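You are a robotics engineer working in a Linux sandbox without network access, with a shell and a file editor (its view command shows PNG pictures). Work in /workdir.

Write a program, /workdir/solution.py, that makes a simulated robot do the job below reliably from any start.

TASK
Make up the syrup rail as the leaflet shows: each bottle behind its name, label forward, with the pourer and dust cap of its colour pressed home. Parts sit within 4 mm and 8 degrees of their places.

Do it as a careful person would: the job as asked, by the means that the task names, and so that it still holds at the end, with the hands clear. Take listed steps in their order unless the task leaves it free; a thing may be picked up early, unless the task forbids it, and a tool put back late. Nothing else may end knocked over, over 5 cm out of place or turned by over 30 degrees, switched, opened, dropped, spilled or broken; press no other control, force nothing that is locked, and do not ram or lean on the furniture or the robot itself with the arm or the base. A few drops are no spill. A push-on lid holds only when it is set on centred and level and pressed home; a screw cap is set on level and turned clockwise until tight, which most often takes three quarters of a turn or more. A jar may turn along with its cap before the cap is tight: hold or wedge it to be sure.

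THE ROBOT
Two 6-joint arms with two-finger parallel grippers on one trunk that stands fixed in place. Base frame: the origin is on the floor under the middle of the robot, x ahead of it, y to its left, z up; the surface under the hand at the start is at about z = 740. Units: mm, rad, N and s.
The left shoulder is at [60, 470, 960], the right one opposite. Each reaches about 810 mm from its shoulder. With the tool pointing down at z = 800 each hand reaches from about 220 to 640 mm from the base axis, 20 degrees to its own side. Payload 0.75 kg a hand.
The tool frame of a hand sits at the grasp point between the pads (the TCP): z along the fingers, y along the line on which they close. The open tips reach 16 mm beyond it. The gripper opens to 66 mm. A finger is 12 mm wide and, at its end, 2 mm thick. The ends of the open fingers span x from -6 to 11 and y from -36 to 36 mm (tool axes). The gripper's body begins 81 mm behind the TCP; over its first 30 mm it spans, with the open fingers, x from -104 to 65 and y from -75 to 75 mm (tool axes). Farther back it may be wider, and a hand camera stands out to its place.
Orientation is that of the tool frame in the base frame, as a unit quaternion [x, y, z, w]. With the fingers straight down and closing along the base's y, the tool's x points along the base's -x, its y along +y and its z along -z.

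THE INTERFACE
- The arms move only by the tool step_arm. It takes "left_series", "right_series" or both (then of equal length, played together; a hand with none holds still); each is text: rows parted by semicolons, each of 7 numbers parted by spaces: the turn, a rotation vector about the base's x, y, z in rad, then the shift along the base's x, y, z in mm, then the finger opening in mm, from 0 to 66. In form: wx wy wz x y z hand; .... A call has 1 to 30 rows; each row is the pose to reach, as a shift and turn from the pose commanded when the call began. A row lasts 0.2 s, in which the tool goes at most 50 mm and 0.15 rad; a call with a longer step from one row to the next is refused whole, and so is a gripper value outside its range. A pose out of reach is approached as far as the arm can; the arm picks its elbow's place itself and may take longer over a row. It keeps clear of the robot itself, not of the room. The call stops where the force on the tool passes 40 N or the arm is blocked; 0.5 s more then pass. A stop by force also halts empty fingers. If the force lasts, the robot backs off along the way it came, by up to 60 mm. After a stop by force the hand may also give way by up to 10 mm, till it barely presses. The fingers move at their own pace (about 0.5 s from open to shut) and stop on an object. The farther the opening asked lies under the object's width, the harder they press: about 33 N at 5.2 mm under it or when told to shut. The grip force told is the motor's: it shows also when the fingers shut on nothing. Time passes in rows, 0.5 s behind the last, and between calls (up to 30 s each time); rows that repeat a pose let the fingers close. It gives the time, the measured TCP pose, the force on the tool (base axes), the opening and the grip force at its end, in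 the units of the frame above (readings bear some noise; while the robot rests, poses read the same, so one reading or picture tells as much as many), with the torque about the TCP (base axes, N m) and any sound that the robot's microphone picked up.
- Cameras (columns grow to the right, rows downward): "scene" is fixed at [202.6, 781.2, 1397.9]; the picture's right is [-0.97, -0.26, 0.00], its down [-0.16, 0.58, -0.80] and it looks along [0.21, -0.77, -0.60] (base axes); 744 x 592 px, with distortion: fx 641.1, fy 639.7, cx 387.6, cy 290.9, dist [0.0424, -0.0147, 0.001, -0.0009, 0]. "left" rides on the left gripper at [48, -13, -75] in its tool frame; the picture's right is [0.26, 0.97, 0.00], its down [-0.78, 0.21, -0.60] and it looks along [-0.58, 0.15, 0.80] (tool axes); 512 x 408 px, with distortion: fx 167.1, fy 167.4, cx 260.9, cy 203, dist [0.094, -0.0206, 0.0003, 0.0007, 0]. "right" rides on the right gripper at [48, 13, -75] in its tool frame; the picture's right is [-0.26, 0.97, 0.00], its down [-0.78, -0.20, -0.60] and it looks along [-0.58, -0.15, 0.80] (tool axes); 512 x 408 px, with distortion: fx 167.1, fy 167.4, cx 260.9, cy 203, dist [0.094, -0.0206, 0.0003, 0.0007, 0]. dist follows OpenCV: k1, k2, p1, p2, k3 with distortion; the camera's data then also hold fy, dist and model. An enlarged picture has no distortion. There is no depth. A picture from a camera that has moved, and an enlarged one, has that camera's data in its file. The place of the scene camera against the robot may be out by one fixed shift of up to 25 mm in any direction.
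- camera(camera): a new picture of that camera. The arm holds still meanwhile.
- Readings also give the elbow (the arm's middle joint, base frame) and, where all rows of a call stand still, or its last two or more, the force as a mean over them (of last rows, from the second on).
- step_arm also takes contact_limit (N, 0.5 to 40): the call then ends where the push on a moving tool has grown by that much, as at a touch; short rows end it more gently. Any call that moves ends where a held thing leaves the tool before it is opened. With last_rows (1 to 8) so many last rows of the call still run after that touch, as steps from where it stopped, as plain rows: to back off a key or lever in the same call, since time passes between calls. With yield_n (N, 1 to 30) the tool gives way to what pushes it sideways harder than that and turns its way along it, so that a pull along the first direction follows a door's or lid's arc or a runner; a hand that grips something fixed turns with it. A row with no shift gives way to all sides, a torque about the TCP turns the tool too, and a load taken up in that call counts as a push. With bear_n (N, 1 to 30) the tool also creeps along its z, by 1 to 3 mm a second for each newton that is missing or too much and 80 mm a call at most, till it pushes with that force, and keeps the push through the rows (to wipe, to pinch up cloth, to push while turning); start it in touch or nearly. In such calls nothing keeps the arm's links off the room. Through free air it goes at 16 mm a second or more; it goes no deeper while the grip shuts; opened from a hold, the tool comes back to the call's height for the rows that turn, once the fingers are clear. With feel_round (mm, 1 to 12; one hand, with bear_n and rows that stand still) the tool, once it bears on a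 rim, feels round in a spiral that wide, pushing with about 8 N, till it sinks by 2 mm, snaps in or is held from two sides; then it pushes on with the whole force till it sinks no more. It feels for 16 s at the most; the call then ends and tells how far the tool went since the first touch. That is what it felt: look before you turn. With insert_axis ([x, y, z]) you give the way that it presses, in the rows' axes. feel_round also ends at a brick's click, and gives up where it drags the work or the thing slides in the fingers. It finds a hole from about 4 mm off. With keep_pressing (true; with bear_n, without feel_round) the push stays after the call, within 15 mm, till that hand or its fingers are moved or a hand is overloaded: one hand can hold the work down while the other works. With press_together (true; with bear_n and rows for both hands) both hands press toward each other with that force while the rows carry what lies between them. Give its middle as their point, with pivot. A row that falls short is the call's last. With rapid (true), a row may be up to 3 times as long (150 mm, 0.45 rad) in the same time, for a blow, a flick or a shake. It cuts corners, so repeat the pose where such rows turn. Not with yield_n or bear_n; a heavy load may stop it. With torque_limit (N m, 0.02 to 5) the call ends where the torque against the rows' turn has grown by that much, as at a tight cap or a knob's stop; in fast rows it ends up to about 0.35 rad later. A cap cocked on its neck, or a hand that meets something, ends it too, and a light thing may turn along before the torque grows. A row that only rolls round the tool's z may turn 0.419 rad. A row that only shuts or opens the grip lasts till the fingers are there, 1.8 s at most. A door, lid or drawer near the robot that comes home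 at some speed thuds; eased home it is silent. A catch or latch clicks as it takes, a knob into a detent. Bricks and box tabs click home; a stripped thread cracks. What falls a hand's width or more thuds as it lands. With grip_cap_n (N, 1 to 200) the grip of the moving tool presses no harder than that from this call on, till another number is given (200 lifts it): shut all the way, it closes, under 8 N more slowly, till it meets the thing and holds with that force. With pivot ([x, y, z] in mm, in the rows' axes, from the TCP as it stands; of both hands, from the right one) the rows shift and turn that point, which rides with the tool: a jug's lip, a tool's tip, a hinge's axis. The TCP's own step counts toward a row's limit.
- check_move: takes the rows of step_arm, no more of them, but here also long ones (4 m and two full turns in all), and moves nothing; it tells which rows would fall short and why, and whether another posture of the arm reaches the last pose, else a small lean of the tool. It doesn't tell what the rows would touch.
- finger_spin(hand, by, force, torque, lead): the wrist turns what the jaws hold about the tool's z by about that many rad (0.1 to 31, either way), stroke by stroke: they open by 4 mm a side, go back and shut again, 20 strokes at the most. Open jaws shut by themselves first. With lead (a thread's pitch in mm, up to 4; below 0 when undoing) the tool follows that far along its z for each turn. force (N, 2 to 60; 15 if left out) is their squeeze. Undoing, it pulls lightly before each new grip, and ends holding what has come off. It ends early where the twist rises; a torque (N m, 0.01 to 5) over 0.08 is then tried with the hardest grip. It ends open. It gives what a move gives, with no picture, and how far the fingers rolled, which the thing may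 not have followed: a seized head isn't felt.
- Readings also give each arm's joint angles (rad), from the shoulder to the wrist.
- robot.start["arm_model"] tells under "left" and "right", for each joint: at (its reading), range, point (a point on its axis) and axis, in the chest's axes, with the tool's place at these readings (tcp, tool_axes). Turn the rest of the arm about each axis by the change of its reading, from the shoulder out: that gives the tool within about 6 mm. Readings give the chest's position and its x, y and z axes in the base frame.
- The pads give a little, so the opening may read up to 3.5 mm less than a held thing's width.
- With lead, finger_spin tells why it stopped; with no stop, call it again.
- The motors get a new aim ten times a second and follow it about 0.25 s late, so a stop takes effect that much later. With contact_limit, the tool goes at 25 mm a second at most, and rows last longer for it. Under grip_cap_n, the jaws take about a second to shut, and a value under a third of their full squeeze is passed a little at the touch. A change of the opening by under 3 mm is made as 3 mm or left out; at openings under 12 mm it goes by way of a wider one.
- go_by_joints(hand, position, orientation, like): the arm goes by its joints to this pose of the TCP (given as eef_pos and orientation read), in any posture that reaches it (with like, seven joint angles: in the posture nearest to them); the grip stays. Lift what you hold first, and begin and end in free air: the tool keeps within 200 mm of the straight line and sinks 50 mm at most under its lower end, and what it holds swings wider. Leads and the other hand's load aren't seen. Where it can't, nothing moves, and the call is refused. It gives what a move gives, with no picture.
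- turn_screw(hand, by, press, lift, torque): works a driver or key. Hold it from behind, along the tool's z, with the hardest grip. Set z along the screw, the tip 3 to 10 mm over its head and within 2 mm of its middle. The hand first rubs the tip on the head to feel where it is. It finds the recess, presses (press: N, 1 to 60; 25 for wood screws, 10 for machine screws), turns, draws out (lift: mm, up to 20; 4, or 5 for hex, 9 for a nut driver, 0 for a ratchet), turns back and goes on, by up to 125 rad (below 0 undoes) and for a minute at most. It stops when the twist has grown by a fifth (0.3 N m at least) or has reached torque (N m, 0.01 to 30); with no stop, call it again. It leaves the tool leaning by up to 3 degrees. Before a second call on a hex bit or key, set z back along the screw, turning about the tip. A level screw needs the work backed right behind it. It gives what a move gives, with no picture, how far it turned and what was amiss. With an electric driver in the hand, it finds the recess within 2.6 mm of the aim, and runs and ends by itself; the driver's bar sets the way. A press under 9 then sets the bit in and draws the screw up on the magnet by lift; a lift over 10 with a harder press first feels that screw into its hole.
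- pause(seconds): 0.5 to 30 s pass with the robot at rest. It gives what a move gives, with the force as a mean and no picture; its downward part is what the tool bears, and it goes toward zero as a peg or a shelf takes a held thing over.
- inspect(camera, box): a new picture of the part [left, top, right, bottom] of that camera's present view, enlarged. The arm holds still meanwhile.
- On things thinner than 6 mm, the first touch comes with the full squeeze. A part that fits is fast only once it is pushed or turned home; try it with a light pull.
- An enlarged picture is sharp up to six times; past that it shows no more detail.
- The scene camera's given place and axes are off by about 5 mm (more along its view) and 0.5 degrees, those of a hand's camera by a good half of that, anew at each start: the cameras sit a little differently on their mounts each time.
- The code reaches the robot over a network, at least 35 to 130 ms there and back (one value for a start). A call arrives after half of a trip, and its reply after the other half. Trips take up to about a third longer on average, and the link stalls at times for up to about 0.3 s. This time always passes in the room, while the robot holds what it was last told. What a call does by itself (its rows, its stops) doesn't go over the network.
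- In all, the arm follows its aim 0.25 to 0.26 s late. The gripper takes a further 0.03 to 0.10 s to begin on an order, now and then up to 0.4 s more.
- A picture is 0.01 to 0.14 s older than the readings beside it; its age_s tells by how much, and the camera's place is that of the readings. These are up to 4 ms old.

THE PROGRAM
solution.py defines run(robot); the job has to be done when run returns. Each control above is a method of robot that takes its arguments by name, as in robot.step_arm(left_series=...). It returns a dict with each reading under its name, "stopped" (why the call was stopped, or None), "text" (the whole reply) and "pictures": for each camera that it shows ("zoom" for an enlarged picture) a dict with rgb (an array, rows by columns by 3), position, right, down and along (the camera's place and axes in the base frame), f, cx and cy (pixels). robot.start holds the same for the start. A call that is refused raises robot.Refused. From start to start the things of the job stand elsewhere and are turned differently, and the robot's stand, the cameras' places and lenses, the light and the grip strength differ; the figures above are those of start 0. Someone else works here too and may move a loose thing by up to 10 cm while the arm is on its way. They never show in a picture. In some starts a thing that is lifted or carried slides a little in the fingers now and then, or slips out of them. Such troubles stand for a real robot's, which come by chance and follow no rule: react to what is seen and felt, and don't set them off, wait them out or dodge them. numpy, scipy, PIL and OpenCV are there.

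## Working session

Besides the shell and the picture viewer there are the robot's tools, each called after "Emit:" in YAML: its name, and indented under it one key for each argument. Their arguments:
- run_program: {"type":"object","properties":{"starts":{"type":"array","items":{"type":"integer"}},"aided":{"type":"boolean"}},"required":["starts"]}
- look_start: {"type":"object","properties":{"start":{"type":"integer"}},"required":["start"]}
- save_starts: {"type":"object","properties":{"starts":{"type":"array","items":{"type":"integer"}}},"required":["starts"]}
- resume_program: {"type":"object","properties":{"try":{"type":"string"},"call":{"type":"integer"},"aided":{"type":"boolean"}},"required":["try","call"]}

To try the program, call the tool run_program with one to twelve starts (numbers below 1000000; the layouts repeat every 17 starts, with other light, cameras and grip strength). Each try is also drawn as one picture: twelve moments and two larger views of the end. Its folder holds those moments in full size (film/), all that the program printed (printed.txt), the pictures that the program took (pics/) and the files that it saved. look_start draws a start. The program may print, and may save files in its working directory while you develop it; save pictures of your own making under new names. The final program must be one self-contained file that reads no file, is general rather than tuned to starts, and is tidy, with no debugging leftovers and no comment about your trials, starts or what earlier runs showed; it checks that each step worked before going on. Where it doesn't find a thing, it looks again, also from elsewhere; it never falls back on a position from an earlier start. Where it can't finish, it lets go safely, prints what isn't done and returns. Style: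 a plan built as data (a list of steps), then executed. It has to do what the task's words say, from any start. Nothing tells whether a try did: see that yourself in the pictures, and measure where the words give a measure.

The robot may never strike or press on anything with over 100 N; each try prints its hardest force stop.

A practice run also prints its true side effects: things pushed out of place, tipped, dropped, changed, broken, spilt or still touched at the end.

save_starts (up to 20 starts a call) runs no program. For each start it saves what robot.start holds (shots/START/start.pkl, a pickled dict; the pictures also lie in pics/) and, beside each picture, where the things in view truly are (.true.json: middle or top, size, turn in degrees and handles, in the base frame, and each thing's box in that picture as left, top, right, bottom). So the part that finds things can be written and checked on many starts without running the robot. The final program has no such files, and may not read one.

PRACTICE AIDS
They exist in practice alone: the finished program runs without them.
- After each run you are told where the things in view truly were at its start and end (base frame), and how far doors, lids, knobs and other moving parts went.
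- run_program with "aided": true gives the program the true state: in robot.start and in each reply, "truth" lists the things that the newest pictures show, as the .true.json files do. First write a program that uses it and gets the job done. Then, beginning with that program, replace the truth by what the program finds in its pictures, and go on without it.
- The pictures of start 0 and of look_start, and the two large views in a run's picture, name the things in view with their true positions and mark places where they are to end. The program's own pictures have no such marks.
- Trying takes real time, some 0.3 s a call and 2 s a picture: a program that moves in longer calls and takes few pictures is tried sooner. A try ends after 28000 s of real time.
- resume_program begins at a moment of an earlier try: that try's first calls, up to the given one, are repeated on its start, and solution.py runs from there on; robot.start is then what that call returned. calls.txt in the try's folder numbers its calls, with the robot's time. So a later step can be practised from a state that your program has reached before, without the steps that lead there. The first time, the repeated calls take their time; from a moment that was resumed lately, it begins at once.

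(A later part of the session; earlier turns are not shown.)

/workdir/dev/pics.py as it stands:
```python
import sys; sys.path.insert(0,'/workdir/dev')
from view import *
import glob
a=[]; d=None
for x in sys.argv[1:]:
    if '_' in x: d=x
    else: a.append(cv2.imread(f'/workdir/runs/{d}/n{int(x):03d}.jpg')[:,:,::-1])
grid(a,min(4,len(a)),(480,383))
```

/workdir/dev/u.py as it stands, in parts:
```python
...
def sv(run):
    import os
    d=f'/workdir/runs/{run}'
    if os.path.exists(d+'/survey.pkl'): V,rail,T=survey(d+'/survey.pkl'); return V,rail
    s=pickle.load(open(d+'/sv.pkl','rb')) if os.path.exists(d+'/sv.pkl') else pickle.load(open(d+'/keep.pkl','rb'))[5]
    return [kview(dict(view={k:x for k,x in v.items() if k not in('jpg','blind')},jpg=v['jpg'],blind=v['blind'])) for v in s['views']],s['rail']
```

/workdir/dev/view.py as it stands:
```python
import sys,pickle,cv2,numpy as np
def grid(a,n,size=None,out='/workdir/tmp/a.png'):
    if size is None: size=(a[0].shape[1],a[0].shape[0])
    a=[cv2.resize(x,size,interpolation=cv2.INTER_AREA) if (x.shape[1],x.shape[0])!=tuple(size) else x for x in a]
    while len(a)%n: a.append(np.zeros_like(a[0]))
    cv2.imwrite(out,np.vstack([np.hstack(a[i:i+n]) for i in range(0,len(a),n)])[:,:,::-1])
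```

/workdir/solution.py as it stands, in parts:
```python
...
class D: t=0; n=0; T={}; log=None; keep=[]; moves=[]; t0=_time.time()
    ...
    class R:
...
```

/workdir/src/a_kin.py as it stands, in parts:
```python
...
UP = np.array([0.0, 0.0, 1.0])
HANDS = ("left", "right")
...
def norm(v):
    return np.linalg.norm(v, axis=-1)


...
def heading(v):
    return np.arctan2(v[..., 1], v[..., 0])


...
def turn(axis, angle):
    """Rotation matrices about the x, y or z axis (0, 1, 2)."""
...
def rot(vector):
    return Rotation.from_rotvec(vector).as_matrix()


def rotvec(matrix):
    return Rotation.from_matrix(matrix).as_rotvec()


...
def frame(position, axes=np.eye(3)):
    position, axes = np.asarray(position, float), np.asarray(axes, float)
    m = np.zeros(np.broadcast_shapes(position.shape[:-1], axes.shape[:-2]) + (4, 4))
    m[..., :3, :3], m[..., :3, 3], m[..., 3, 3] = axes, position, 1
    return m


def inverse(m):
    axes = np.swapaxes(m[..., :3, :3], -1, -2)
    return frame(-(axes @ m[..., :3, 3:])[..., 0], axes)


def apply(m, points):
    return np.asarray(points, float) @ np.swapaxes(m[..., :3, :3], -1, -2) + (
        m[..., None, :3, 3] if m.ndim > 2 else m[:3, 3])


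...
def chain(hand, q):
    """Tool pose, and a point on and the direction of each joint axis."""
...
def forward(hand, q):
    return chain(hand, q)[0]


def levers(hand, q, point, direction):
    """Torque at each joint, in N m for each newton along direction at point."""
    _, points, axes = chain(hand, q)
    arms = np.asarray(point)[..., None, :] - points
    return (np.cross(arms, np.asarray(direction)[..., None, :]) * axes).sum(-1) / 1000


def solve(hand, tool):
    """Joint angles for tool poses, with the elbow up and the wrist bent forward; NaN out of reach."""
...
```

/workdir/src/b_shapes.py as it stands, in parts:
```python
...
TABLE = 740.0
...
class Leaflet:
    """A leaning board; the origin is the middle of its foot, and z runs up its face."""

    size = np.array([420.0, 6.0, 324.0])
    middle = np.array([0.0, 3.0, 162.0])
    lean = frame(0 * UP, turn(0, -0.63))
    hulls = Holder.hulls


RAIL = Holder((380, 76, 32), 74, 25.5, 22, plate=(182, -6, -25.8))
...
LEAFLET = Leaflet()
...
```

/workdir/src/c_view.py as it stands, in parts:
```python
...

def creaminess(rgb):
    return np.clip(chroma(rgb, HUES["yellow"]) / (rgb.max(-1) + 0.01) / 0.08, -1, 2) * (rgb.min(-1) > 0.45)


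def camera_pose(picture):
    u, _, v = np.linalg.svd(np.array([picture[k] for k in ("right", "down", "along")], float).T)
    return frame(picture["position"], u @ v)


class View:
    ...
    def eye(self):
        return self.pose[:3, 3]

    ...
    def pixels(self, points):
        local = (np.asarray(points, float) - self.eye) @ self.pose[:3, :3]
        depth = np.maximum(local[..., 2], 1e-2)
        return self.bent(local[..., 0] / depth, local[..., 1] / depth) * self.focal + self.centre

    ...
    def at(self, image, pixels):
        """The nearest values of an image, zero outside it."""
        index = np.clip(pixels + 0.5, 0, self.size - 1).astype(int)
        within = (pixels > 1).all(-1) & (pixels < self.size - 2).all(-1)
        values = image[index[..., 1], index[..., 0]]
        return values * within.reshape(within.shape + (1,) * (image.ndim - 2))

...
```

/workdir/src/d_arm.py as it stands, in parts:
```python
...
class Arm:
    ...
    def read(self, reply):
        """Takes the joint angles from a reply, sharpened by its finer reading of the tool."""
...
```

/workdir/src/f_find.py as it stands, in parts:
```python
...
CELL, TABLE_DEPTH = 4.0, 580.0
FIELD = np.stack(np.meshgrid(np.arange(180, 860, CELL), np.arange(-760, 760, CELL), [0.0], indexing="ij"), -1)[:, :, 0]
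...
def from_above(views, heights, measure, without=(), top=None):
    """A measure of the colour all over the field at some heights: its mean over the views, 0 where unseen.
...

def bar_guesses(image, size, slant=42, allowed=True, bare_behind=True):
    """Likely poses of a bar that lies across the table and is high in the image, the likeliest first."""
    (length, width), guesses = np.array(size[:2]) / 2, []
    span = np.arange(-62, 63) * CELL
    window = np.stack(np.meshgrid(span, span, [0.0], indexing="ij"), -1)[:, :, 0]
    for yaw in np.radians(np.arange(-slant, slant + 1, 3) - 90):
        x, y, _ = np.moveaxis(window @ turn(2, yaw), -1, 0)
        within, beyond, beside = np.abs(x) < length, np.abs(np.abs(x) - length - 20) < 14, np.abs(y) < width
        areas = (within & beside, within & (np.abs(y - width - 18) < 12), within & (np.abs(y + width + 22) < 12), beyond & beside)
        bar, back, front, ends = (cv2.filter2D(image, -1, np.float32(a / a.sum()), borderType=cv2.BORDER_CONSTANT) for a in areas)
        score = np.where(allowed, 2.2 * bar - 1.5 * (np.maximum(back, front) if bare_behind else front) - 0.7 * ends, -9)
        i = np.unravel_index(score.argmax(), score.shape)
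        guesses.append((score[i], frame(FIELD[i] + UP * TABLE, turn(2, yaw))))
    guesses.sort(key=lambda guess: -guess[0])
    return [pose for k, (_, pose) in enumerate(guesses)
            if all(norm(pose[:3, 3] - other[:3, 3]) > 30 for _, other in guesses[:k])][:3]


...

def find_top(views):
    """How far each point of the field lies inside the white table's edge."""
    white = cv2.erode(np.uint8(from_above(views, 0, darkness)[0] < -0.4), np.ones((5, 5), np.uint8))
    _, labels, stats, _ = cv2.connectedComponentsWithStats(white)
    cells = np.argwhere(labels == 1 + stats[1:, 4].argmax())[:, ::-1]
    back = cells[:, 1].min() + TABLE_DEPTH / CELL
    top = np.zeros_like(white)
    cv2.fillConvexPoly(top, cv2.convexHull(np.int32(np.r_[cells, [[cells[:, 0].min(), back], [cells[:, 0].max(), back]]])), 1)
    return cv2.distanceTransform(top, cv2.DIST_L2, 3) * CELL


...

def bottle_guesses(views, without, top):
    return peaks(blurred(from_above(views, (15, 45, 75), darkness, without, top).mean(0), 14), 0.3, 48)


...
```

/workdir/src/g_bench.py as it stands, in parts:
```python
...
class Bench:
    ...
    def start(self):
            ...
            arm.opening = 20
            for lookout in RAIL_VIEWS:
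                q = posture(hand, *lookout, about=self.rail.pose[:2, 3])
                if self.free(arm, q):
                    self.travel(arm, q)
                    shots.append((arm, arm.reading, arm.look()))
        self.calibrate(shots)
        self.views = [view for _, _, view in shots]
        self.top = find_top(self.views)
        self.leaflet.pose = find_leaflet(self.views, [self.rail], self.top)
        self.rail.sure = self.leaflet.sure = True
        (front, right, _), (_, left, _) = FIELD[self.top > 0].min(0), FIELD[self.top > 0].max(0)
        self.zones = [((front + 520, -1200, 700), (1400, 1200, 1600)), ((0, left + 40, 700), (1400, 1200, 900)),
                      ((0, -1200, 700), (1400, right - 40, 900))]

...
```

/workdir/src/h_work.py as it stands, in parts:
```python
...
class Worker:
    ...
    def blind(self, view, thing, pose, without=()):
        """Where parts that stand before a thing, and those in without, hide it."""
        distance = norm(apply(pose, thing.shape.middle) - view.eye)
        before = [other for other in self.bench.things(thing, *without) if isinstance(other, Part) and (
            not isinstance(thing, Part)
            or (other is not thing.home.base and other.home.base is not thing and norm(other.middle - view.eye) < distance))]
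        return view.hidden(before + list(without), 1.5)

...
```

View /workdir/tmp/a.png

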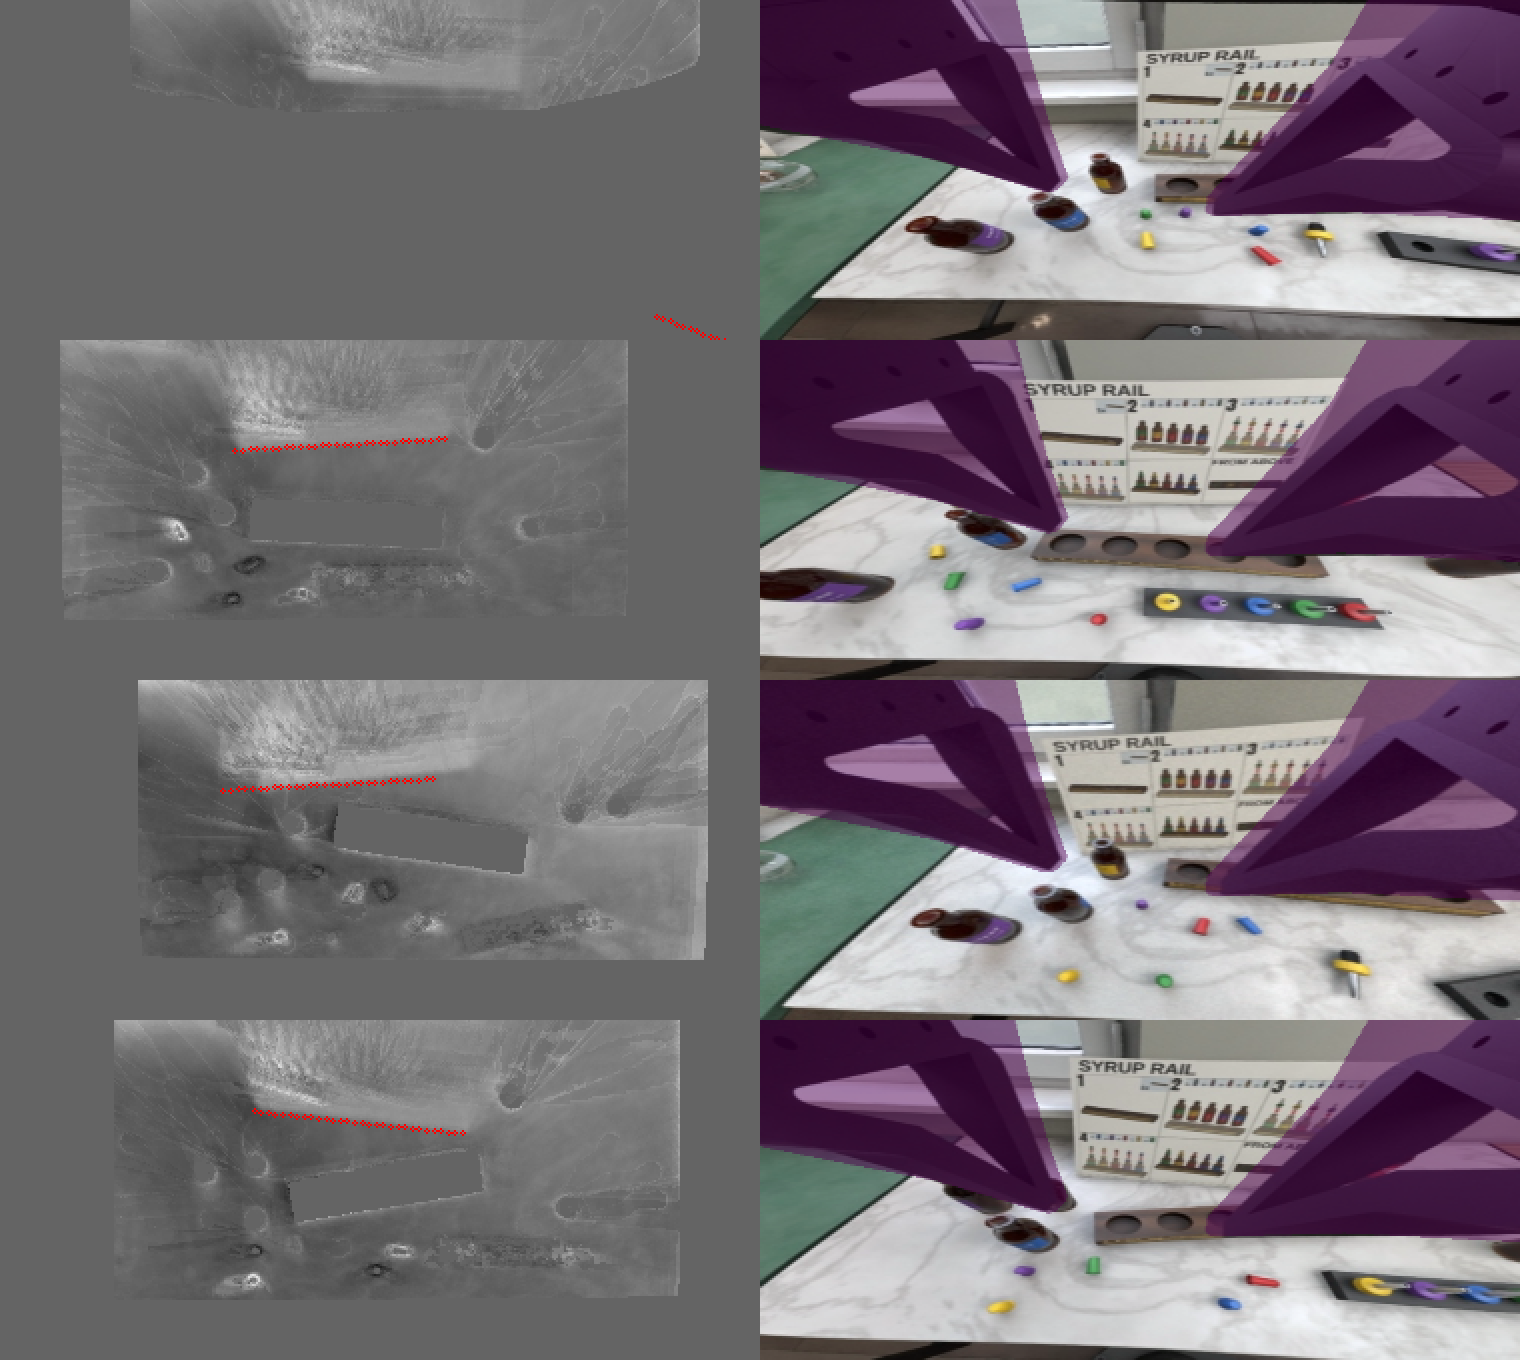

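```bash
cd /workdir && python3 - <<'EOF'
p='src/f_find.py'; s=open(p).read()
a=s.index("def find_top("); b=s.index("def bottle_guesses(")
s=s[:a]+'''def find_top(views, rail):
    """How far each point of the field lies inside the edge of the white table on which the rail stands."""
    white = cv2.erode(np.uint8(from_above(views, 0, darkness)[0] < -0.4), np.ones((5, 5), np.uint8))
    _, labels = cv2.connectedComponents(white)
    around = (np.abs(apply(inverse(rail), FIELD))[..., :2] < RAIL.size[:2] / 2 + 150).all(-1)
    cells = np.argwhere(np.isin(labels, labels[around & (white > 0)]))[:, ::-1]
    back = cells[:, 1].min() + TABLE_DEPTH / CELL
    top = np.zeros_like(white)
    corners = [[cells[:, 0].min(), back], [cells[:, 0].max(), back]]
    cv2.fillConvexPoly(top, cv2.convexHull(np.int32(np.r_[cells, corners])), 1)
    return cv2.distanceTransform(top, cv2.DIST_L2, 3) * CELL


def find_leaflet(views, rail):
    """The pose of the leaflet: the leaning plane behind the rail on which all views show the same print."""
    prints = []
    for view in views:
        grey, shown = view.rgb.mean(2), np.float32(~view.blind)
        paper = cv2.GaussianBlur(grey * shown, (0, 0), 6) / (cv2.GaussianBlur(shown, (0, 0), 6) + 1e-3)
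        prints.append(np.clip(cv2.GaussianBlur(grey - paper, (0, 0), 1), -0.15, 0.15) * shown)

    def agreement(foot, yaw, reach, step):
        pose = frame(foot, turn(2, yaw)) @ LEAFLET.lean
        across = np.arange(-reach, reach + 1, step)
        points = apply(pose, np.stack(np.meshgrid(across, [0.0], np.arange(20, 310, 9), indexing="ij"), -1)[:, 0])
        values = np.array([view.at(image, view.pixels(points)) for view, image in zip(views, prints)])
        columns = np.cbrt((values.sum(0) ** 2 - (values ** 2).sum(0)).sum(1))
        width = int(LEAFLET.size[0] / step)
        sums = np.convolve(columns, np.hanning(width + 2)[1:-1] ** 0.2, "valid") * step
        return sums.max(), apply(pose, [across[sums.argmax()] + (width - 1) * step / 2, 0, 0]), yaw

    best = max((agreement([rail[0, 3] + behind, 0, TABLE], yaw, 450, 12) for behind in range(40, 280, 12)
                for yaw in np.radians(np.arange(-110, -69, 4))), key=lambda entry: entry[0])
    _, foot, yaw = max((agreement(best[1] + [behind, 0, 0], best[2] + yaw, 270, 4) for behind in range(-8, 9, 4)
                        for yaw in np.radians(np.arange(-3, 4))), key=lambda entry: entry[0])
    return frame(foot, turn(2, yaw)) @ LEAFLET.lean


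'''+s[b:]
s=s.replace("def bar_guesses(image, size, slant=42, allowed=True, bare_behind=True):","def bar_guesses(image, size):")
s=s.replace("np.arange(-slant, slant + 1, 3) - 90","np.arange(-132, -47, 3)")
s=s.replace("score = np.where(allowed, 2.2 * bar - 1.5 * (np.maximum(back, front) if bare_behind else front) - 0.7 * ends, -9)","score = 2.2 * bar - 1.5 * np.maximum(back, front) - 0.7 * ends")
open(p,'w').write(s)
p='src/c_view.py'; s=open(p).read()
a=s.index("def creaminess"); b=s.index("def camera_pose"); s=s[:a]+s[b:]
open(p,'w').write(s)
p='src/g_bench.py'; s=open(p).read()
s=s.replace("find_top(self.views)","find_top(self.views, self.rail.pose)").replace("find_leaflet(self.views, [self.rail], self.top)","find_leaflet(self.views, self.rail.pose)")
open(p,'w').write(s)
EOF
cat > tmp/t3.py <<'EOF'
exec(open('/workdir/dev/u.py').read())
a=[]
for run in ['019_start%d'%i for i in (0,1,3,5,7,12,13,15)]+['017_start8','017_start10']:
    V,rail=sv(run); top=find_top(V,rail); t=time.time(); L=find_leaflet(V,rail)
    print(run,L[:2,3],np.degrees(heading(L[:3,0])).round(),FIELD[top>0].min(0)[:2],FIELD[top>0].max(0)[:2],round(time.time()-t,1))
    P=apply(L,np.stack(np.meshgrid(np.arange(-260,260,1.5),[0.],np.arange(360,-30,-1.5),indexing='ij'),-1)[:,0]).transpose(1,0,2)
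    im=sum(v.at(v.rgb*~v.blind[...,None],v.pixels(P)) for v in V)/(sum(v.at(1.*~v.blind,v.pixels(P)) for v in V)[...,None]+1e-3)
    im=np.uint8(np.clip(im*230,0,255)).copy(); cv2.rectangle(im,(33,24),(313,240),(255,0,0)); a.append(im)
grid(a,5,(347,260))
EOF
python3 tmp/t3.py
```

```text
019_start0 [636.17 131.68] -94.0 [ 304. -500.] [856. 632.] 2.0
019_start1 [678.78 -67.99] -92.0 [ 352. -596.] [856. 532.] 1.9
019_start3 [689.53  55.85] -92.0 [ 352. -560.] [856. 576.] 1.9
019_start5 [629.95  59.86] -88.0 [ 300. -496.] [856. 636.] 2.0
019_start7 [642.48  31.92] -96.0 [ 300. -600.] [856. 528.] 2.0
019_start12 [638.43  27.93] -85.0 [ 300. -656.] [856. 480.] 1.7
019_start13 [666.03 -63.84] -94.0 [ 348. -644.] [856. 496.] 1.6
019_start15 [643.59 -87.79] -94.0 [ 308. -708.] [856. 432.] 1.7
017_start8 [ 685.81 -159.61] -94.0 [ 348. -708.] [856. 424.] 1.7
017_start10 [617.55 -79.81] -94.0 [ 244. -660.] [824. 476.] 1.9
```

View /workdir/tmp/a.png

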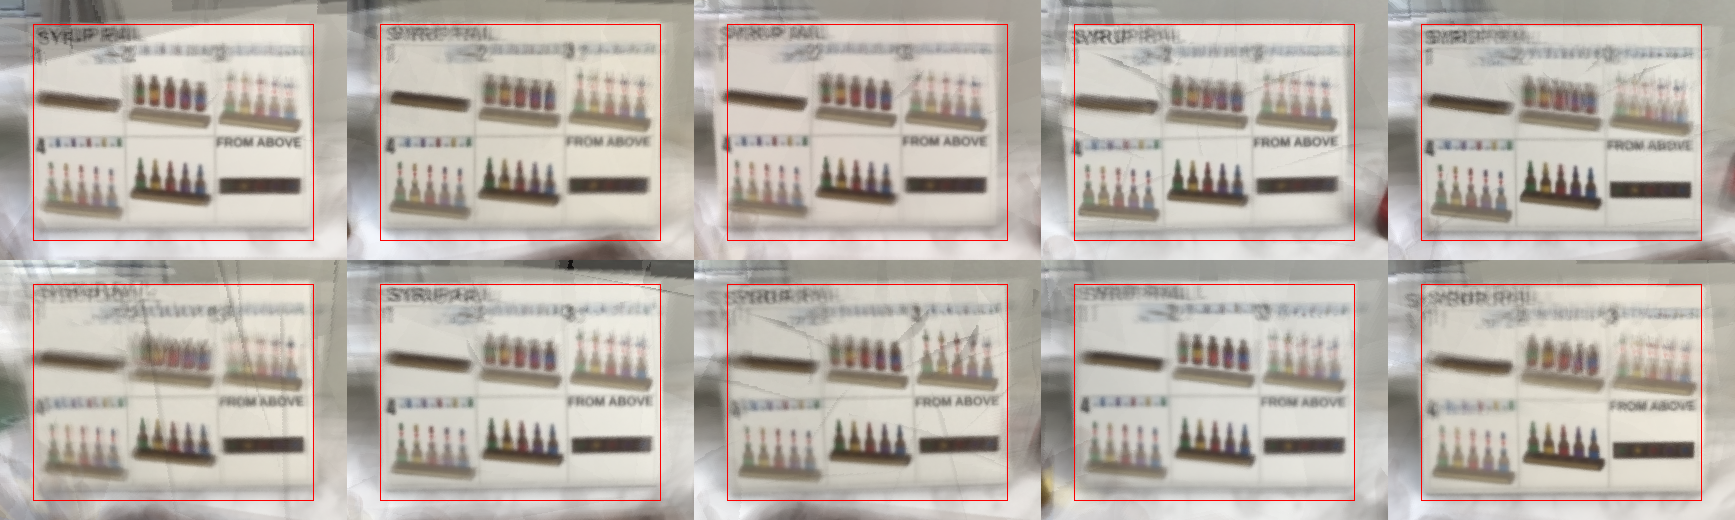

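```bash
cd /workdir && cat > tmp/t4.py <<'EOF'
exec(open('/workdir/dev/u.py').read())
src=open('src/f_find.py').read(); a=src.index('def find_leaflet'); b=src.index('def bottle_guesses')
exec(src[a:b].replace('_, foot, yaw = max','sc, foot, yaw = max').replace('return frame(foot, turn(2, yaw)) @ LEAFLET.lean','return sc,foot'))
for run in ['019_start0','019_start13','017_start8']:
    V,rail=sv(run); o=[]
    for lean in (.42,.47,.52,.57,.63,.7):
        LEAFLET.lean=frame(0*UP,turn(0,-lean)); sc,f=find_leaflet(V,rail); o.append((lean,round(float(sc)),round(f[0])))
    print(o)
EOF
python3 tmp/t4.py
cat > tmp/t5.py <<'EOF'
exec(open('/workdir/dev/u.py').read())
np.set_printoptions(precision=1)
for s in (0,1,3,5,7,12,15):
  M=pickle.load(open(f'runs/019_start{s}/keep.pkl','rb'))[2]
  for h in HANDS:
    m=[x for x in M if x['hand']==h and x['free']]
    d=np.array([x['goal']-x['prev'] for x in m]); e=np.array([x['got']-x['goal'] for x in m])*1e3; mv=np.array([x['got']-x['start'] for x in m])
    ld=np.array([x['load']>1 for x in m])
    o=[]
    for j in range(5):
        k=(np.abs(d[:,j])>.004)
        A=np.c_[np.sign(d[k,j]),np.ones(k.sum()),ld[k]]; c=np.linalg.lstsq(A,e[k,j],rcond=None)[0]; o.append(f'{c[0]:5.1f}{c[2]:5.1f} ±{np.std(e[k,j]-A@c):3.1f}')
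    te=np.array([norm(forward(h,x['got'])[:3,3]-forward(h,x['goal'])[:3,3]) for x in m])
    print(s,h[0],len(m),'|'.join(o),np.percentile(te,[50,90]))
EOF
python3 tmp/t5.py
```

```text
[(0.42, 925, 664), (0.47, 949, 660), (0.52, 968, 652), (0.57, 966, 648), (0.63, 921, 636), (0.7, 909, 636)]
[(0.42, 787, 694), (0.47, 809, 691), (0.52, 831, 682), (0.57, 817, 678), (0.63, 787, 666), (0.7, 772, 662)]
[(0.42, 792, 714), (0.47, 806, 710), (0.52, 827, 702), (0.57, 813, 698), (0.63, 801, 686), (0.7, 792, 682)]
0 l 342  -0.9 -0.2 ±1.9| -2.0 -1.4 ±2.8| -0.7 -1.2 ±4.0| -0.8 -0.1 ±3.9| -0.0 -0.4 ±3.8 [1.5 3.2]
0 r 106   0.3  0.8 ±1.6| -2.8 -1.0 ±4.2|  0.3 -1.7 ±4.9| -0.2  0.1 ±3.6|  0.5  1.4 ±4.1 [1.7 5.2]
1 l 116  -0.7 -1.8 ±2.9| -1.9 -2.4 ±6.9| -0.5  0.0 ±9.9| -0.2  1.8 ±4.0| -0.1 -0.8 ±5.9 [2.  4.1]
1 r 224  -0.2  0.7 ±3.0| -1.2 -1.5 ±5.0| -0.7 -1.7 ±8.3| -0.5 -0.2 ±6.2| -0.7 -0.6 ±5.5 [1.8 4.1]
3 l 152   0.4 -0.3 ±2.5|  1.0 -0.4 ±4.3| -0.2 -2.2 ±6.1| -0.8 -2.1 ±5.1|  0.4 -1.2 ±4.0 [1.6 3.1]
3 r 157  -0.3  0.2 ±2.4| -2.1 -1.4 ±3.8|  0.7 -0.1 ±5.6|  0.4  1.5 ±4.6| -0.0 -1.6 ±4.6 [1.6 3.6]
5 l 208  -0.6 -0.2 ±2.5| -0.9 -0.2 ±4.4|  0.2 -3.0 ±5.9| -0.6  0.2 ±7.0| -0.1  1.0 ±4.4 [1.5 3.3]
5 r 70  -0.5  0.3 ±1.7| -0.9  0.3 ±3.9|  1.4 -2.6 ±5.5| -0.5 -4.0 ±3.6|  0.8  0.9 ±4.9 [1.6 3.6]
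7 l 129  -0.3 -0.4 ±2.5| -0.2 -0.1 ±3.9| -0.1 -3.9 ±6.2| -0.1 -0.3 ±3.3|  0.2  1.2 ±4.9 [1.7 3.4]
7 r 252   0.2 -0.7 ±2.5| -1.6 -0.8 ±4.7| -1.0 -1.3 ±7.4|  0.2  1.1 ±3.8|  0.2 -0.7 ±4.8 [1.7 3.5]
12 l 100  -1.3  0.6 ±2.2| -0.4 -0.8 ±3.7|  0.5 -1.1 ±5.6| -0.5 -2.9 ±4.5|  0.0  0.3 ±4.5 [1.7 3.2]
12 r 186   0.3 -0.6 ±2.1| -0.8 -0.7 ±2.8|  0.6 -2.7 ±4.1| -0.3  1.2 ±3.2|  0.6  0.2 ±3.6 [1.2 2.4]
15 l 75  -0.5  3.2 ±3.2|  0.7 -3.5 ±4.6|  0.5  0.0 ±7.3| -1.6  0.0 ±4.2|  0.5 -1.9 ±5.2 [1.7 3.4]
15 r 315  -0.6 -1.3 ±2.6| -2.2 -1.9 ±4.0| -0.6 -1.2 ±5.9| -0.3 -0.3 ±4.2|  0.6 -0.8 ±4.5 [1.7 3.5]
```

```bash
cd /workdir && sed -i 's/size = np.array(\[420.0, 6.0, 324.0\])/size = np.array([420.0, 6.0, 306.0])/; s/middle = np.array(\[0.0, 3.0, 162.0\])/middle = np.array([0.0, 3.0, 153.0])/; s/turn(0, -0.63)/turn(0, -0.54)/' src/b_shapes.py && sed -i 's/np.arange(20, 310, 9)/np.arange(15, 295, 9)/' src/f_find.py && dev/lg 019_start0 "LEG|enter|target|stop|TROUB" | sed -n '12,40p'; cat > tmp/t6.py <<'EOF'
exec(open('/workdir/dev/u.py').read())
np.set_printoptions(precision=0,formatter={'float':lambda x:f'{x:4.0f}'})
s,t0,t1=map(int,sys.argv[1:4])
M=pickle.load(open(f'runs/019_start{s}/keep.pkl','rb'))[2]
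for x in M:
    if t0<=x['t']<=t1:
        h=x['hand']; print(f"{x['t']:.0f}",'mv',(x['goal']-x['start'])*1e3,'err',(x['got']-x['goal'])*1e3,np.array2string(forward(h,x['got'])[:3,3]-forward(h,x['goal'])[:3,3],formatter={'float':lambda x:f'{x:4.1f}'}),'' if x['free'] else x['force'])
EOF
```

```text
309 enter [1.1 -1.1 0.9] [2.7 -4.8 14.9] 
320 enter [1.4 -0.6 1.2] [-0.5 -2.7 13.8] 
331 enter [1.6 -1.3 0.8] [6.9 -7.9 17.3] 
340 enter [-1.1 -0.1 -11.] [-8.7 8.8 0.1] 
345 LEG berryB right 0.75 5.6 
365 stop home [507. 87. 750.] 1.0 
369 target rail 0.98 0.21 [0.6 0.8 -0.1] #39
380 enter [1.1 1. 0.3] [4.2 5. 11.1] 
391 enter [0.5 0.9 0.4] [10.9 13.2 12.8] 
402 enter [0.4 0.6 0.2] [-7.9 -7.3 6.6] 
413 enter [0.9 1.8 0.5] [4.6 6.3 12.7] 
424 enter [1.4 2.1 0.4] [7.3 8.2 11.5] 
435 enter [0.8 0.9 0.4] [5. 4.9 9.8] 
436 TROUBLE the berryB does not go into its place 
438 stop rail [501. 13. 750.] 1.0 
441 target rail 0.9 0.42 [1. 1.2 0.7] #48
452 enter [-1.9 -1.9 -12.4] [1.7 1.8 3.2] 
457 LEG berryB left 0.5 4.1 
479 stop home [507. 87. 750.] 1.0 
481 target rail 0.79 0.36 [2.5 -2.2 -0.5] #55
492 enter [2.5 -2. 1.8] [7.8 -5.7 16.3] 
503 enter [2.3 -3.2 2.] [6.9 -6.1 14.9] 
513 enter [1.6 -1.3 1.6] [-4.2 4. 10.6] 
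523 enter [2.7 -2.2 2.] [8. -6.9 16.] 
534 enter [1.9 -2.1 1.9] [9. -6.9 14.4] 
543 enter [2. -2. 1.9] [9.2 -6.2 15.4] 
545 TROUBLE the berryB does not go into its place 
546 stop table [396. 140. 740.] 1.0 
558 LEG berryB left 0.5 4.2 
```

```bash
cd /workdir && python3 tmp/t6.py 0 366 403; python3 dev/pics.py 019_start0 38 39 40 55; dev/lg 019_start0 "#(3[7-9]|4[0-3]|5[4-7])$"
```

```text
369 mv [ 633  126 -377 -633    9  980] err [   1   -1  -11    2   -1   -2] [ 0.8  2.2  5.6] 
371 mv [ -26  155 -255   -4   93    1] err [   1   -9    2    0   -2   -2] [-0.3  0.5  5.6] 
372 mv [   2    7   56   -3  -65   -1] err [  -2    4   -1    3    2   -6] [ 0.5 -0.8 -2.5] 
374 mv [   2   -4    1   -3   -2    6] err [  -1    4    2    7   -5   -6] [-0.2  0.4 -2.7] 
375 mv [   1   -4   -2   -7    5    6] err [  -0    3    1    3    1   -8] [-0.5 -0.4 -2.9] 
377 mv [   0   -3   -1   -3   -1    8] err [  -1    2   -1   -4   -1   -1] [ 0.9 -0.4 -1.1] 
378 mv [   1    7   23    9  -31   -5] err [  -0   -8   -6   -3    2    0] [ 1.1  0.7  7.8] [   4    5    1]
382 mv [  -0  -11  -50   -9   74   19] err [  -0   10   -7   -1    6    0] [-0.0 -0.1 -5.1] 
383 mv [   0  -21   88   17  -98  -12] err [   0   11   -8   -6   -0   -0] [ 1.0  0.4 -4.5] 
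384 mv [  -0  -11    8    6    0    0] err [  -0    6    2    4    6   -5] [-1.3 -0.9 -5.7] 
386 mv [   0   -6   -2   -4   -6    5] err [  -0    0    3   -8    3    7] [ 0.1 -1.3 -1.9] 
387 mv [   0   -0   -3    8   -3   -7] err [  -0    0   -1   -1   -4    4] [ 0.7  0.3  0.6] 
389 mv [   0   10   21    7  -26  -11] err [   0   -9   -3    1    4   -0] [-0.0  0.7  7.4] [   8    6    2]
393 mv [  -1  -11  -53  -11   78   13] err [   0   -6    7    5   -4   -7] [-0.9  0.1  1.9] 
394 mv [  -1   12   31    5  -35   -2] err [  -0  -10    4    4    6   -5] [-1.0 -0.7  4.6] 
396 mv [   0   10   -4   -4   -6    5] err [  -0  -10   -6    4   10   -5] [-0.3  0.5  8.3] 
397 mv [   0   10    6   -4  -10    5] err [  -0   -2   -1   -8    1    5] [ 0.9 -0.6  1.5] 
399 mv [   0    2    1    8   -1   -5] err [  -0   -2    5    0   -1    2] [-0.2 -0.7 -1.0] 
401 mv [   0   12   14    6  -29   -9] err [  -0  -12   10    5  -20   -5] [ 1.0  1.2  7.3] [   1    1   -0]
365 held berryB 0.97 0.64 [1.5 0.1 -1.2] [-0.5 -0.4 0.] #37
369 held berryB 0.85 0.64 [0.3 -0.3 0.2] [0.9 -0.7 -0.] #38
369 target rail 0.98 0.21 [0.6 0.8 -0.1] #39
371 held berryB 0.78 0.63 [0.1 -0.5 0.2] [0.3 -0.6 -0.] #40
382 held berryB 0.81 0.62 [-0.3 -0.7 0.6] [1.2 -0.4 -0.] #41
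393 held berryB 0.76 0.62 [-0.2 -0.6 0.3] [-0.1 0.3 0.] #42
404 held berryB 0.77 0.61 [-0.4 -0.6 0.4] [0.4 -0.1 -0.] #43
481 held berryB 0.79 0.82 [1.8 0.1 -0.] [-0. -0. 0.] #54
481 target rail 0.79 0.36 [2.5 -2.2 -0.5] #55
483 held berryB 0.86 0.82 [1.8 0.1 -0.1] [-0. -0. 0.] #56
494 held berryB 0.85 0.82 [1.8 0.1 -0.1] [0.1 0.5 0.] #57
```

View /workdir/tmp/a.png

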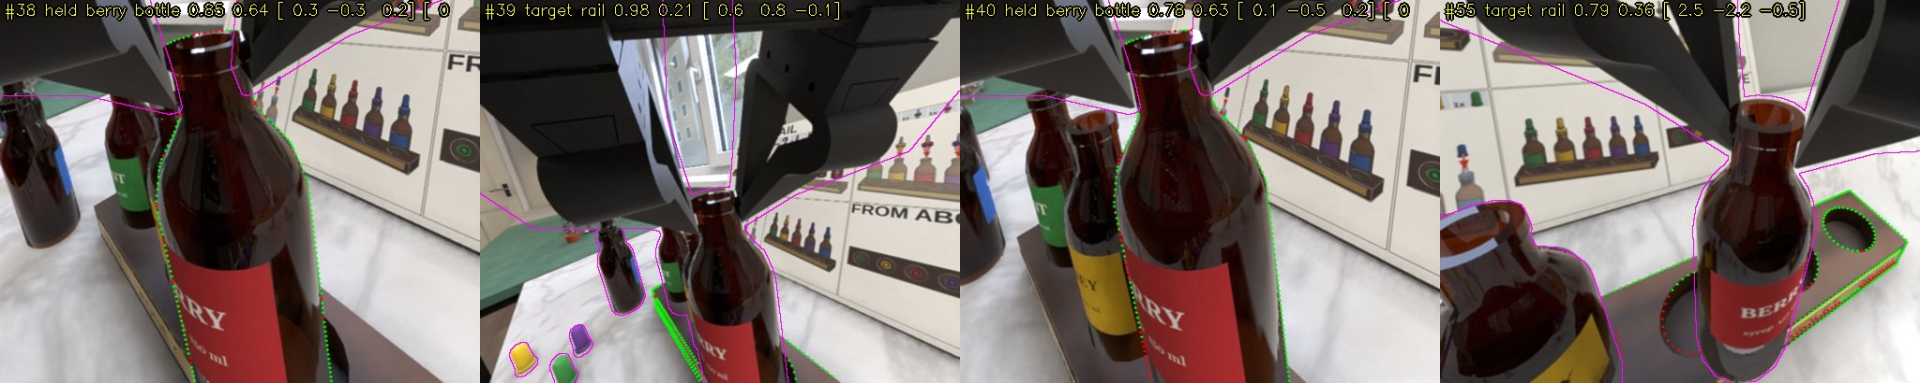

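```bash
cd /workdir && cat > tmp/t7.py <<'EOF'
exec(open('/workdir/dev/u.py').read())
np.set_printoptions(precision=1,formatter={'float':lambda x:f'{x:5.1f}'})
def data(s,h):
    M=[x for x in pickle.load(open(f'runs/019_start{s}/keep.pkl','rb'))[2] if x['hand']==h]
    dp=np.zeros(3); dR=np.eye(3)
    for x in M:
        c=forward(h,x['cmd']); x['T']=frame(c[:3,3]+dp,c[:3,:3]@dR)
        r,a=forward(h,x['rest']),forward(h,x['aim']); dp=dp+r[:3,3]-a[:3,3]; dR=a[:3,:3].T@r[:3,:3]@dR
    return [x for x in M if x['free']]
def fit(s,h,verbose=True):
    M=data(s,h); T=np.array([x['T'] for x in M]); got=np.array([x['got'] for x in M]); d=np.array([x['goal']-x['prev'] for x in M]); mv=got-np.array([x['start'] for x in M])
    ld=np.array([x['load'] for x in M])[:,None]>1
    tool,pts,_=chain(h,got); w=levers(h,got,pts[:,3],-UP); hd=levers(h,got,tool[:,:3,3],-UP)-w; S=np.sign(d)
    ok=(np.abs(d)>.006)&(np.abs(mv)>.004)
    def res(p,out=False):
        q=solve(h,frame(T[:,:3,3]+p[:3],T[:,:3,:3]@rot(p[3:]*1e-3))); e=(q-got)*1e3; R=[];C=[]; full=e*0
        for j in range(6):
            A=np.c_[S[:,j],S[:,j]*np.abs(w[:,j]+hd[:,j]),w[:,j],hd[:,j],(w+hd)[:,j]*ld[:,0]]; k=ok[:,j]&np.isfinite(e[:,j])
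            c=np.linalg.solve(A[k].T@A[k]+1e-4*np.eye(5),A[k].T@e[k,j]); R.append(e[k,j]-A[k]@c); C.append(c); full[:,j]=e[:,j]-A@c
        return (R,C,full) if out else np.concatenate(R)
    p=least_squares(res,np.zeros(6),loss='soft_l1').x; R,C,full=res(p,True)
    if verbose: print(s,h,p,'std',np.array([r.std() for r in R]),'mad',np.array([np.median(np.abs(r))*1.5 for r in R]),'f',np.array(C)[:,0],np.array(C)[1:3,1])
    return M,full,ok,d,np.array(C)
if __name__=='__main__':
  for s,h in((0,'left'),(0,'right'),(1,'right'),(5,'left'),(12,'right'),(15,'right')): M,full,ok,d,C=fit(s,h)
  print(C)
  big=np.abs(d).max(1)
  for lo,hi in((0,.02),(.02,.06),(.06,.2),(.2,9)):
    k=(big>lo)&(big<=hi); print(lo,k.sum(),np.array([(full*np.sign(d))[k&ok[:,j],j].mean() for j in range(6)]),np.array([(full*np.sign(d))[k&ok[:,j],j].std() for j in range(6)]))
EOF
python3 tmp/t7.py
```

```text
0 left [  0.5   0.3  -2.5  -4.0   4.7  -0.7] std [  1.9   2.3   3.2   3.2   3.0   4.5] mad [  1.9   2.2   3.1   2.3   3.0   3.9] f [  3.0   6.4   6.9   2.1   4.0   2.4] [ 27.2   3.9]
0 right [ -0.3  -0.4  -2.8   4.7   3.3  -0.1] std [  1.3   2.8   3.6   2.6   3.1   3.0] mad [  1.2   3.4   2.7   2.0   3.0   3.0] f [  1.9   7.8   6.6   2.3   3.2   2.5] [ 27.2   1.1]
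1 right [ -0.1  -0.4  -2.6   4.8   5.5  -0.7] std [  2.6   4.7   7.7   4.6   4.6   5.6] mad [  2.9   5.5   6.6   2.9   4.1   4.3] f [  2.1   8.4  10.4   1.6   5.0   2.3] [ 22.5  -5.9]
5 left [ -1.1   0.0  -2.3  -3.4   5.3   0.2] std [  2.3   3.5   4.9   5.7   3.7   6.5] mad [  2.3   3.4   4.6   4.3   3.8   4.8] f [  2.9   7.4   9.5   1.7   4.9   3.8] [ 22.7  -7.9]
12 right [ -0.4   0.1  -1.8   0.5   6.0   0.2] std [  1.5   2.6   3.2   2.5   2.6   3.2] mad [  1.5   2.0   3.1   2.3   2.5   2.9] f [  1.9   7.5   4.9   2.2   3.2   1.9] [ 24.2   4.3]
15 right [ -0.6  -0.3  -1.8   2.9   5.7  -0.6] std [  2.3   4.0   5.8   3.1   3.7   3.8] mad [  1.9   3.7   5.4   3.4   4.0   4.1] f [  2.6   7.8  12.4   2.1   3.5   2.6] [ 24.7 -14.9]
[[  2.6   0.0   0.0   0.0   0.0]
 [  7.8  24.7 -49.5 -30.2  -7.2]
 [ 12.4 -14.9 -26.0   1.4   1.1]
 [  2.1  -0.3   0.0 -49.8  -2.5]
 [  3.5   2.4   0.0 -26.0  -8.6]
 [  2.6   0.0   0.0  -0.0  -0.0]]
0 150 [  0.9   2.6  -0.2  -1.4  -1.3  -0.3] [  0.0   3.7   6.5   2.9   3.3   3.0]
0.02 80 [ -0.7   0.4   0.3   0.2   0.6  -0.4] [  1.1   3.7   6.0   3.2   3.9   3.4]
0.06 23 [ -1.0  -2.2   0.7   0.8   0.3   0.5] [  1.9   4.6   6.2   2.8   3.0   3.9]
0.2 62 [  0.4  -0.1  -0.5  -0.0  -0.2   0.2] [  2.5   3.7   5.1   3.1   3.8   4.1]
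```

```bash
cd /workdir && cat > tmp/t8.py <<'EOF'
__name__='x'; exec(open('tmp/t7.py').read())
import matplotlib; matplotlib.use('Agg'); import matplotlib.pyplot as plt
fig,ax=plt.subplots(4,2,figsize=(18,10))
for c,(s,h) in enumerate(((0,'left'),(1,'right'))):
    M,full,ok,d,C=fit(s,h,False); t=np.array([x['t'] for x in M]); got=np.array([x['got'] for x in M]); mv=got-np.array([x['start'] for x in M]); n=np.arange(len(t))
    for r,j in enumerate((1,2,3,4)):
        a=ax[r,c]; k=ok[:,j]&(n>30)&(n<200); big=np.abs(d[:,j])>.06
        for sg,col in((1,'r'),(-1,'b')):
            kk=k&(np.sign(d[:,j])==sg); a.plot(n[kk&big],full[kk&big,j],col+'x'); a.plot(n[kk&~big],full[kk&~big,j],col+'o',ms=4)
        a.set_ylabel(f'J{j}'); a.grid()
plt.tight_layout(); plt.savefig('tmp/a.png',dpi=80)
EOF
python3 tmp/t8.py
```

```text
Traceback (most recent call last):
  File "/workdir/tmp/t8.py", line 2, in <module>
    import matplotlib; matplotlib.use('Agg'); import matplotlib.pyplot as plt
    ^^^^^^^^^^^^^^^^^
ModuleNotFoundError: No module named 'matplotlib'
```

View /workdir/tmp/a.png

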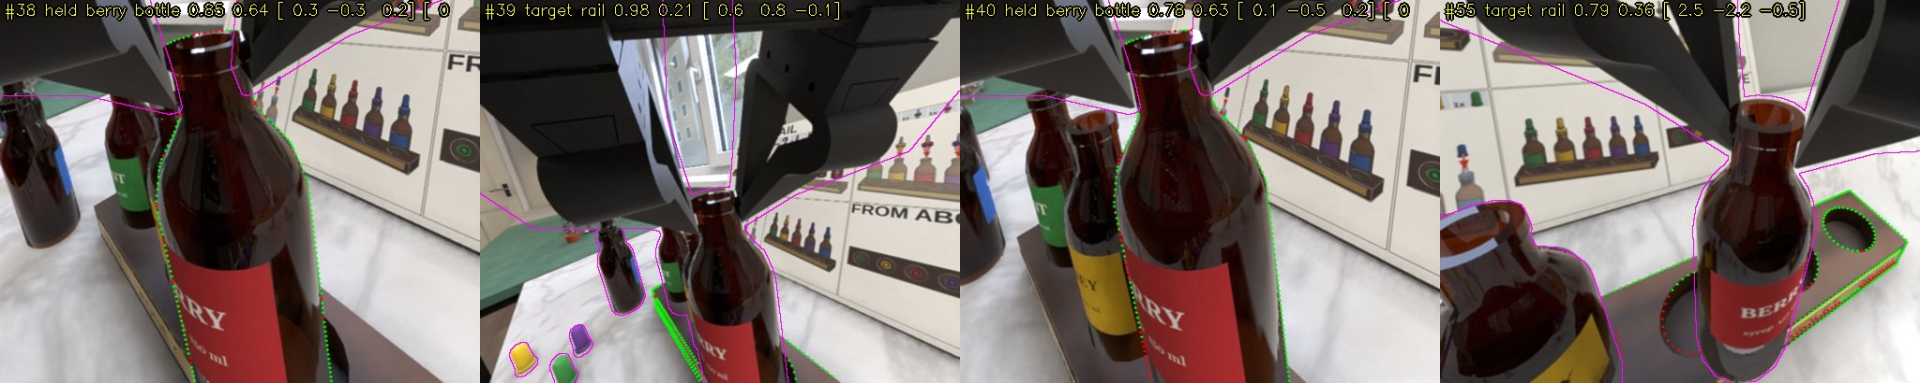

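```bash
cd /workdir && cat > tmp/t8.py <<'EOF'
__name__='x'; exec(open('tmp/t7.py').read())
np.set_printoptions(formatter={'float':lambda x:f'{x:5.2f}'})
for s,h in ((0,'left'),(1,'right'),(15,'right')):
    M,full,ok,d,C=fit(s,h,False); got=np.array([x['got'] for x in M]); S=np.sign(d); big=np.abs(d).max(1)
    for lab,f in (('same',lambda j:S[1:,j]==S[:-1,j]),('opp',lambda j:S[1:,j]!=S[:-1,j])):
        o=[]
        for j in range(6):
            k=ok[1:,j]&ok[:-1,j]&f(j)&(big[1:]<.1); o.append(np.corrcoef(full[1:,j][k],full[:-1,j][k])[0,1] if k.sum()>8 else 0)
        print(s,lab,np.array(o))
    k=ok[:,1]&ok[:,2]&ok[:,4]; print(' cross 1-2,1-4,2-4',np.corrcoef(full[k][:,[1,2,4]].T)[[0,0,1],[1,2,2]])
    for j in (0,1,2,3,4):
        k=ok[:,j]; fr=np.arange(3,700,.25); z=np.abs((full[k,j]*np.exp(1j*fr[:,None]*got[k,j])).mean(1))*2; print('  ripple',j,fr[z.argmax()],z.max().round(1),full[k,j].std().round(1),end='')
    print()
    t=np.array([x['t'] for x in M])
    for j in (0,1,2,3,4):
        k=ok[:,j]; fr=np.arange(.005,6,.001); z=np.abs((full[k,j]*np.exp(1j*fr[:,None]*t[k])).mean(1))*2; print('  time',j,fr[z.argmax()].round(3),z.max().round(1),end='')
    print()
EOF
python3 tmp/t8.py
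```

```text
0 same [-0.02  0.42  0.36 -0.46  0.27 -0.23]
0 opp [ 0.00  0.07  0.14 -0.33 -0.07 -0.17]
 cross 1-2,1-4,2-4 [-0.61  0.17 -0.54]
  ripple 0 511.75 0.9 1.9  ripple 1 161.0 0.9 2.3  ripple 2 587.25 1.2 3.2  ripple 3 534.0 1.2 3.2  ripple 4 572.0 1.2 3.0
  time 0 0.008 1.2  time 1 2.833 0.9  time 2 3.194 1.2  time 3 1.612 1.5  time 4 2.019 1.1
1 same [ 0.00  0.27  0.47  0.14  0.08  0.13]
1 opp [ 0.00  0.00  0.16  0.00 -0.10 -0.30]
 cross 1-2,1-4,2-4 [-0.80  0.46 -0.79]
  ripple 0 200.25 1.8 2.6  ripple 1 292.5 2.2 4.7  ripple 2 67.0 3.0 7.7  ripple 3 20.5 2.5 4.6  ripple 4 123.25 2.0 4.6
  time 0 5.153 1.9  time 1 2.783 2.4  time 2 0.067 4.3  time 3 4.689 2.6  time 4 2.975 2.3
15 same [ 0.00  0.50  0.65 -0.18  0.24  0.15]
15 opp [ 0.00  0.32  0.41 -0.27 -0.02  0.02]
 cross 1-2,1-4,2-4 [-0.76  0.33 -0.58]
  ripple 0 117.5 1.3 2.3  ripple 1 685.0 1.6 4.0  ripple 2 551.5 2.3 5.8  ripple 3 277.5 1.3 3.1  ripple 4 257.5 1.5 3.7
  time 0 5.457 1.4  time 1 0.005 1.8  time 2 0.005 2.7  time 3 5.512 1.8  time 4 3.69 1.5
```

```bash
cd /workdir && cat > tmp/t8.py <<'EOF'
__name__='x'; exec(open('tmp/t7.py').read())
np.set_printoptions(formatter={'float':lambda x:f'{x:5.2f}'})
for s,h in ((0,'left'),(1,'right'),(15,'right'),(12,'right'),(5,'left')):
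    M,full,ok,d,C=fit(s,h,False); got=np.array([x['got'] for x in M]); k=ok.all(1)
    A=forward(h,got[k]+full[k]*1e-3); B=forward(h,got[k]); dp=A[:,:3,3]-B[:,:3,3]; dr=rotvec(A[:,:3,:3]@np.swapaxes(B[:,:3,:3],1,2))*1e3
    print(s,k.sum(),'pos',dp.std(0),'rot',dr.std(0),'max',np.abs(dp).max(0),np.abs(dr).max(0))
    if s==0:
        t=np.array([x['t'] for x in M])[k]
        for i in range(14): print(round(t[i]),dp[i],dr[i])
EOF
python3 tmp/t8.py
```

```text
0 55 pos [ 0.56  0.71  1.03] rot [ 2.21  2.70  2.50] max [ 1.48  1.40  4.21] [ 5.19  7.84  5.09]
4 [-0.20  0.87 -1.41] [-0.09  5.50 -1.46]
13 [ 0.36 -0.31 -1.58] [-2.69 -1.48  2.59]
47 [ 0.75  0.94  0.06] [-2.58 -1.68  3.79]
50 [-0.16  0.63 -2.06] [ 1.80  1.28 -2.48]
55 [ 0.06  1.31 -0.59] [ 1.81 -0.37  2.89]
60 [ 0.05  0.91 -1.38] [ 0.54  4.42  3.77]
65 [ 0.35  0.84 -0.96] [-3.29  4.88 -1.08]
176 [ 1.11 -0.21 -0.38] [ 0.09 -3.63  1.01]
185 [ 0.67  0.33 -0.79] [ 1.42  3.86 -0.78]
240 [-0.01 -0.33 -4.21] [-0.68  4.31  0.93]
242 [-0.65  0.49  0.40] [ 0.27 -0.54  3.59]
260 [-0.42  0.84 -1.41] [-0.71  3.78  0.79]
276 [ 0.25  0.80 -0.86] [-0.08  0.71  2.06]
279 [ 0.08  0.20 -1.15] [ 1.49  0.79 -1.67]
1 50 pos [ 1.19  0.98  1.67] rot [ 2.52  3.05  2.17] max [ 3.19  2.82  5.19] [ 7.10  8.35  4.57]
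15 64 pos [ 0.89  0.93  1.18] rot [ 2.88  2.87  2.29] max [ 1.95  2.36  3.19] [ 6.34  7.33  5.52]
12 53 pos [ 0.46  0.60  1.12] rot [ 2.40  3.11  1.97] max [ 1.23  2.18  5.57] [ 6.97  8.88  4.55]
5 43 pos [ 1.06  0.83  1.11] rot [ 2.40  3.51  2.24] max [ 2.76  1.93  3.18] [ 5.64 11.82  4.77]
```

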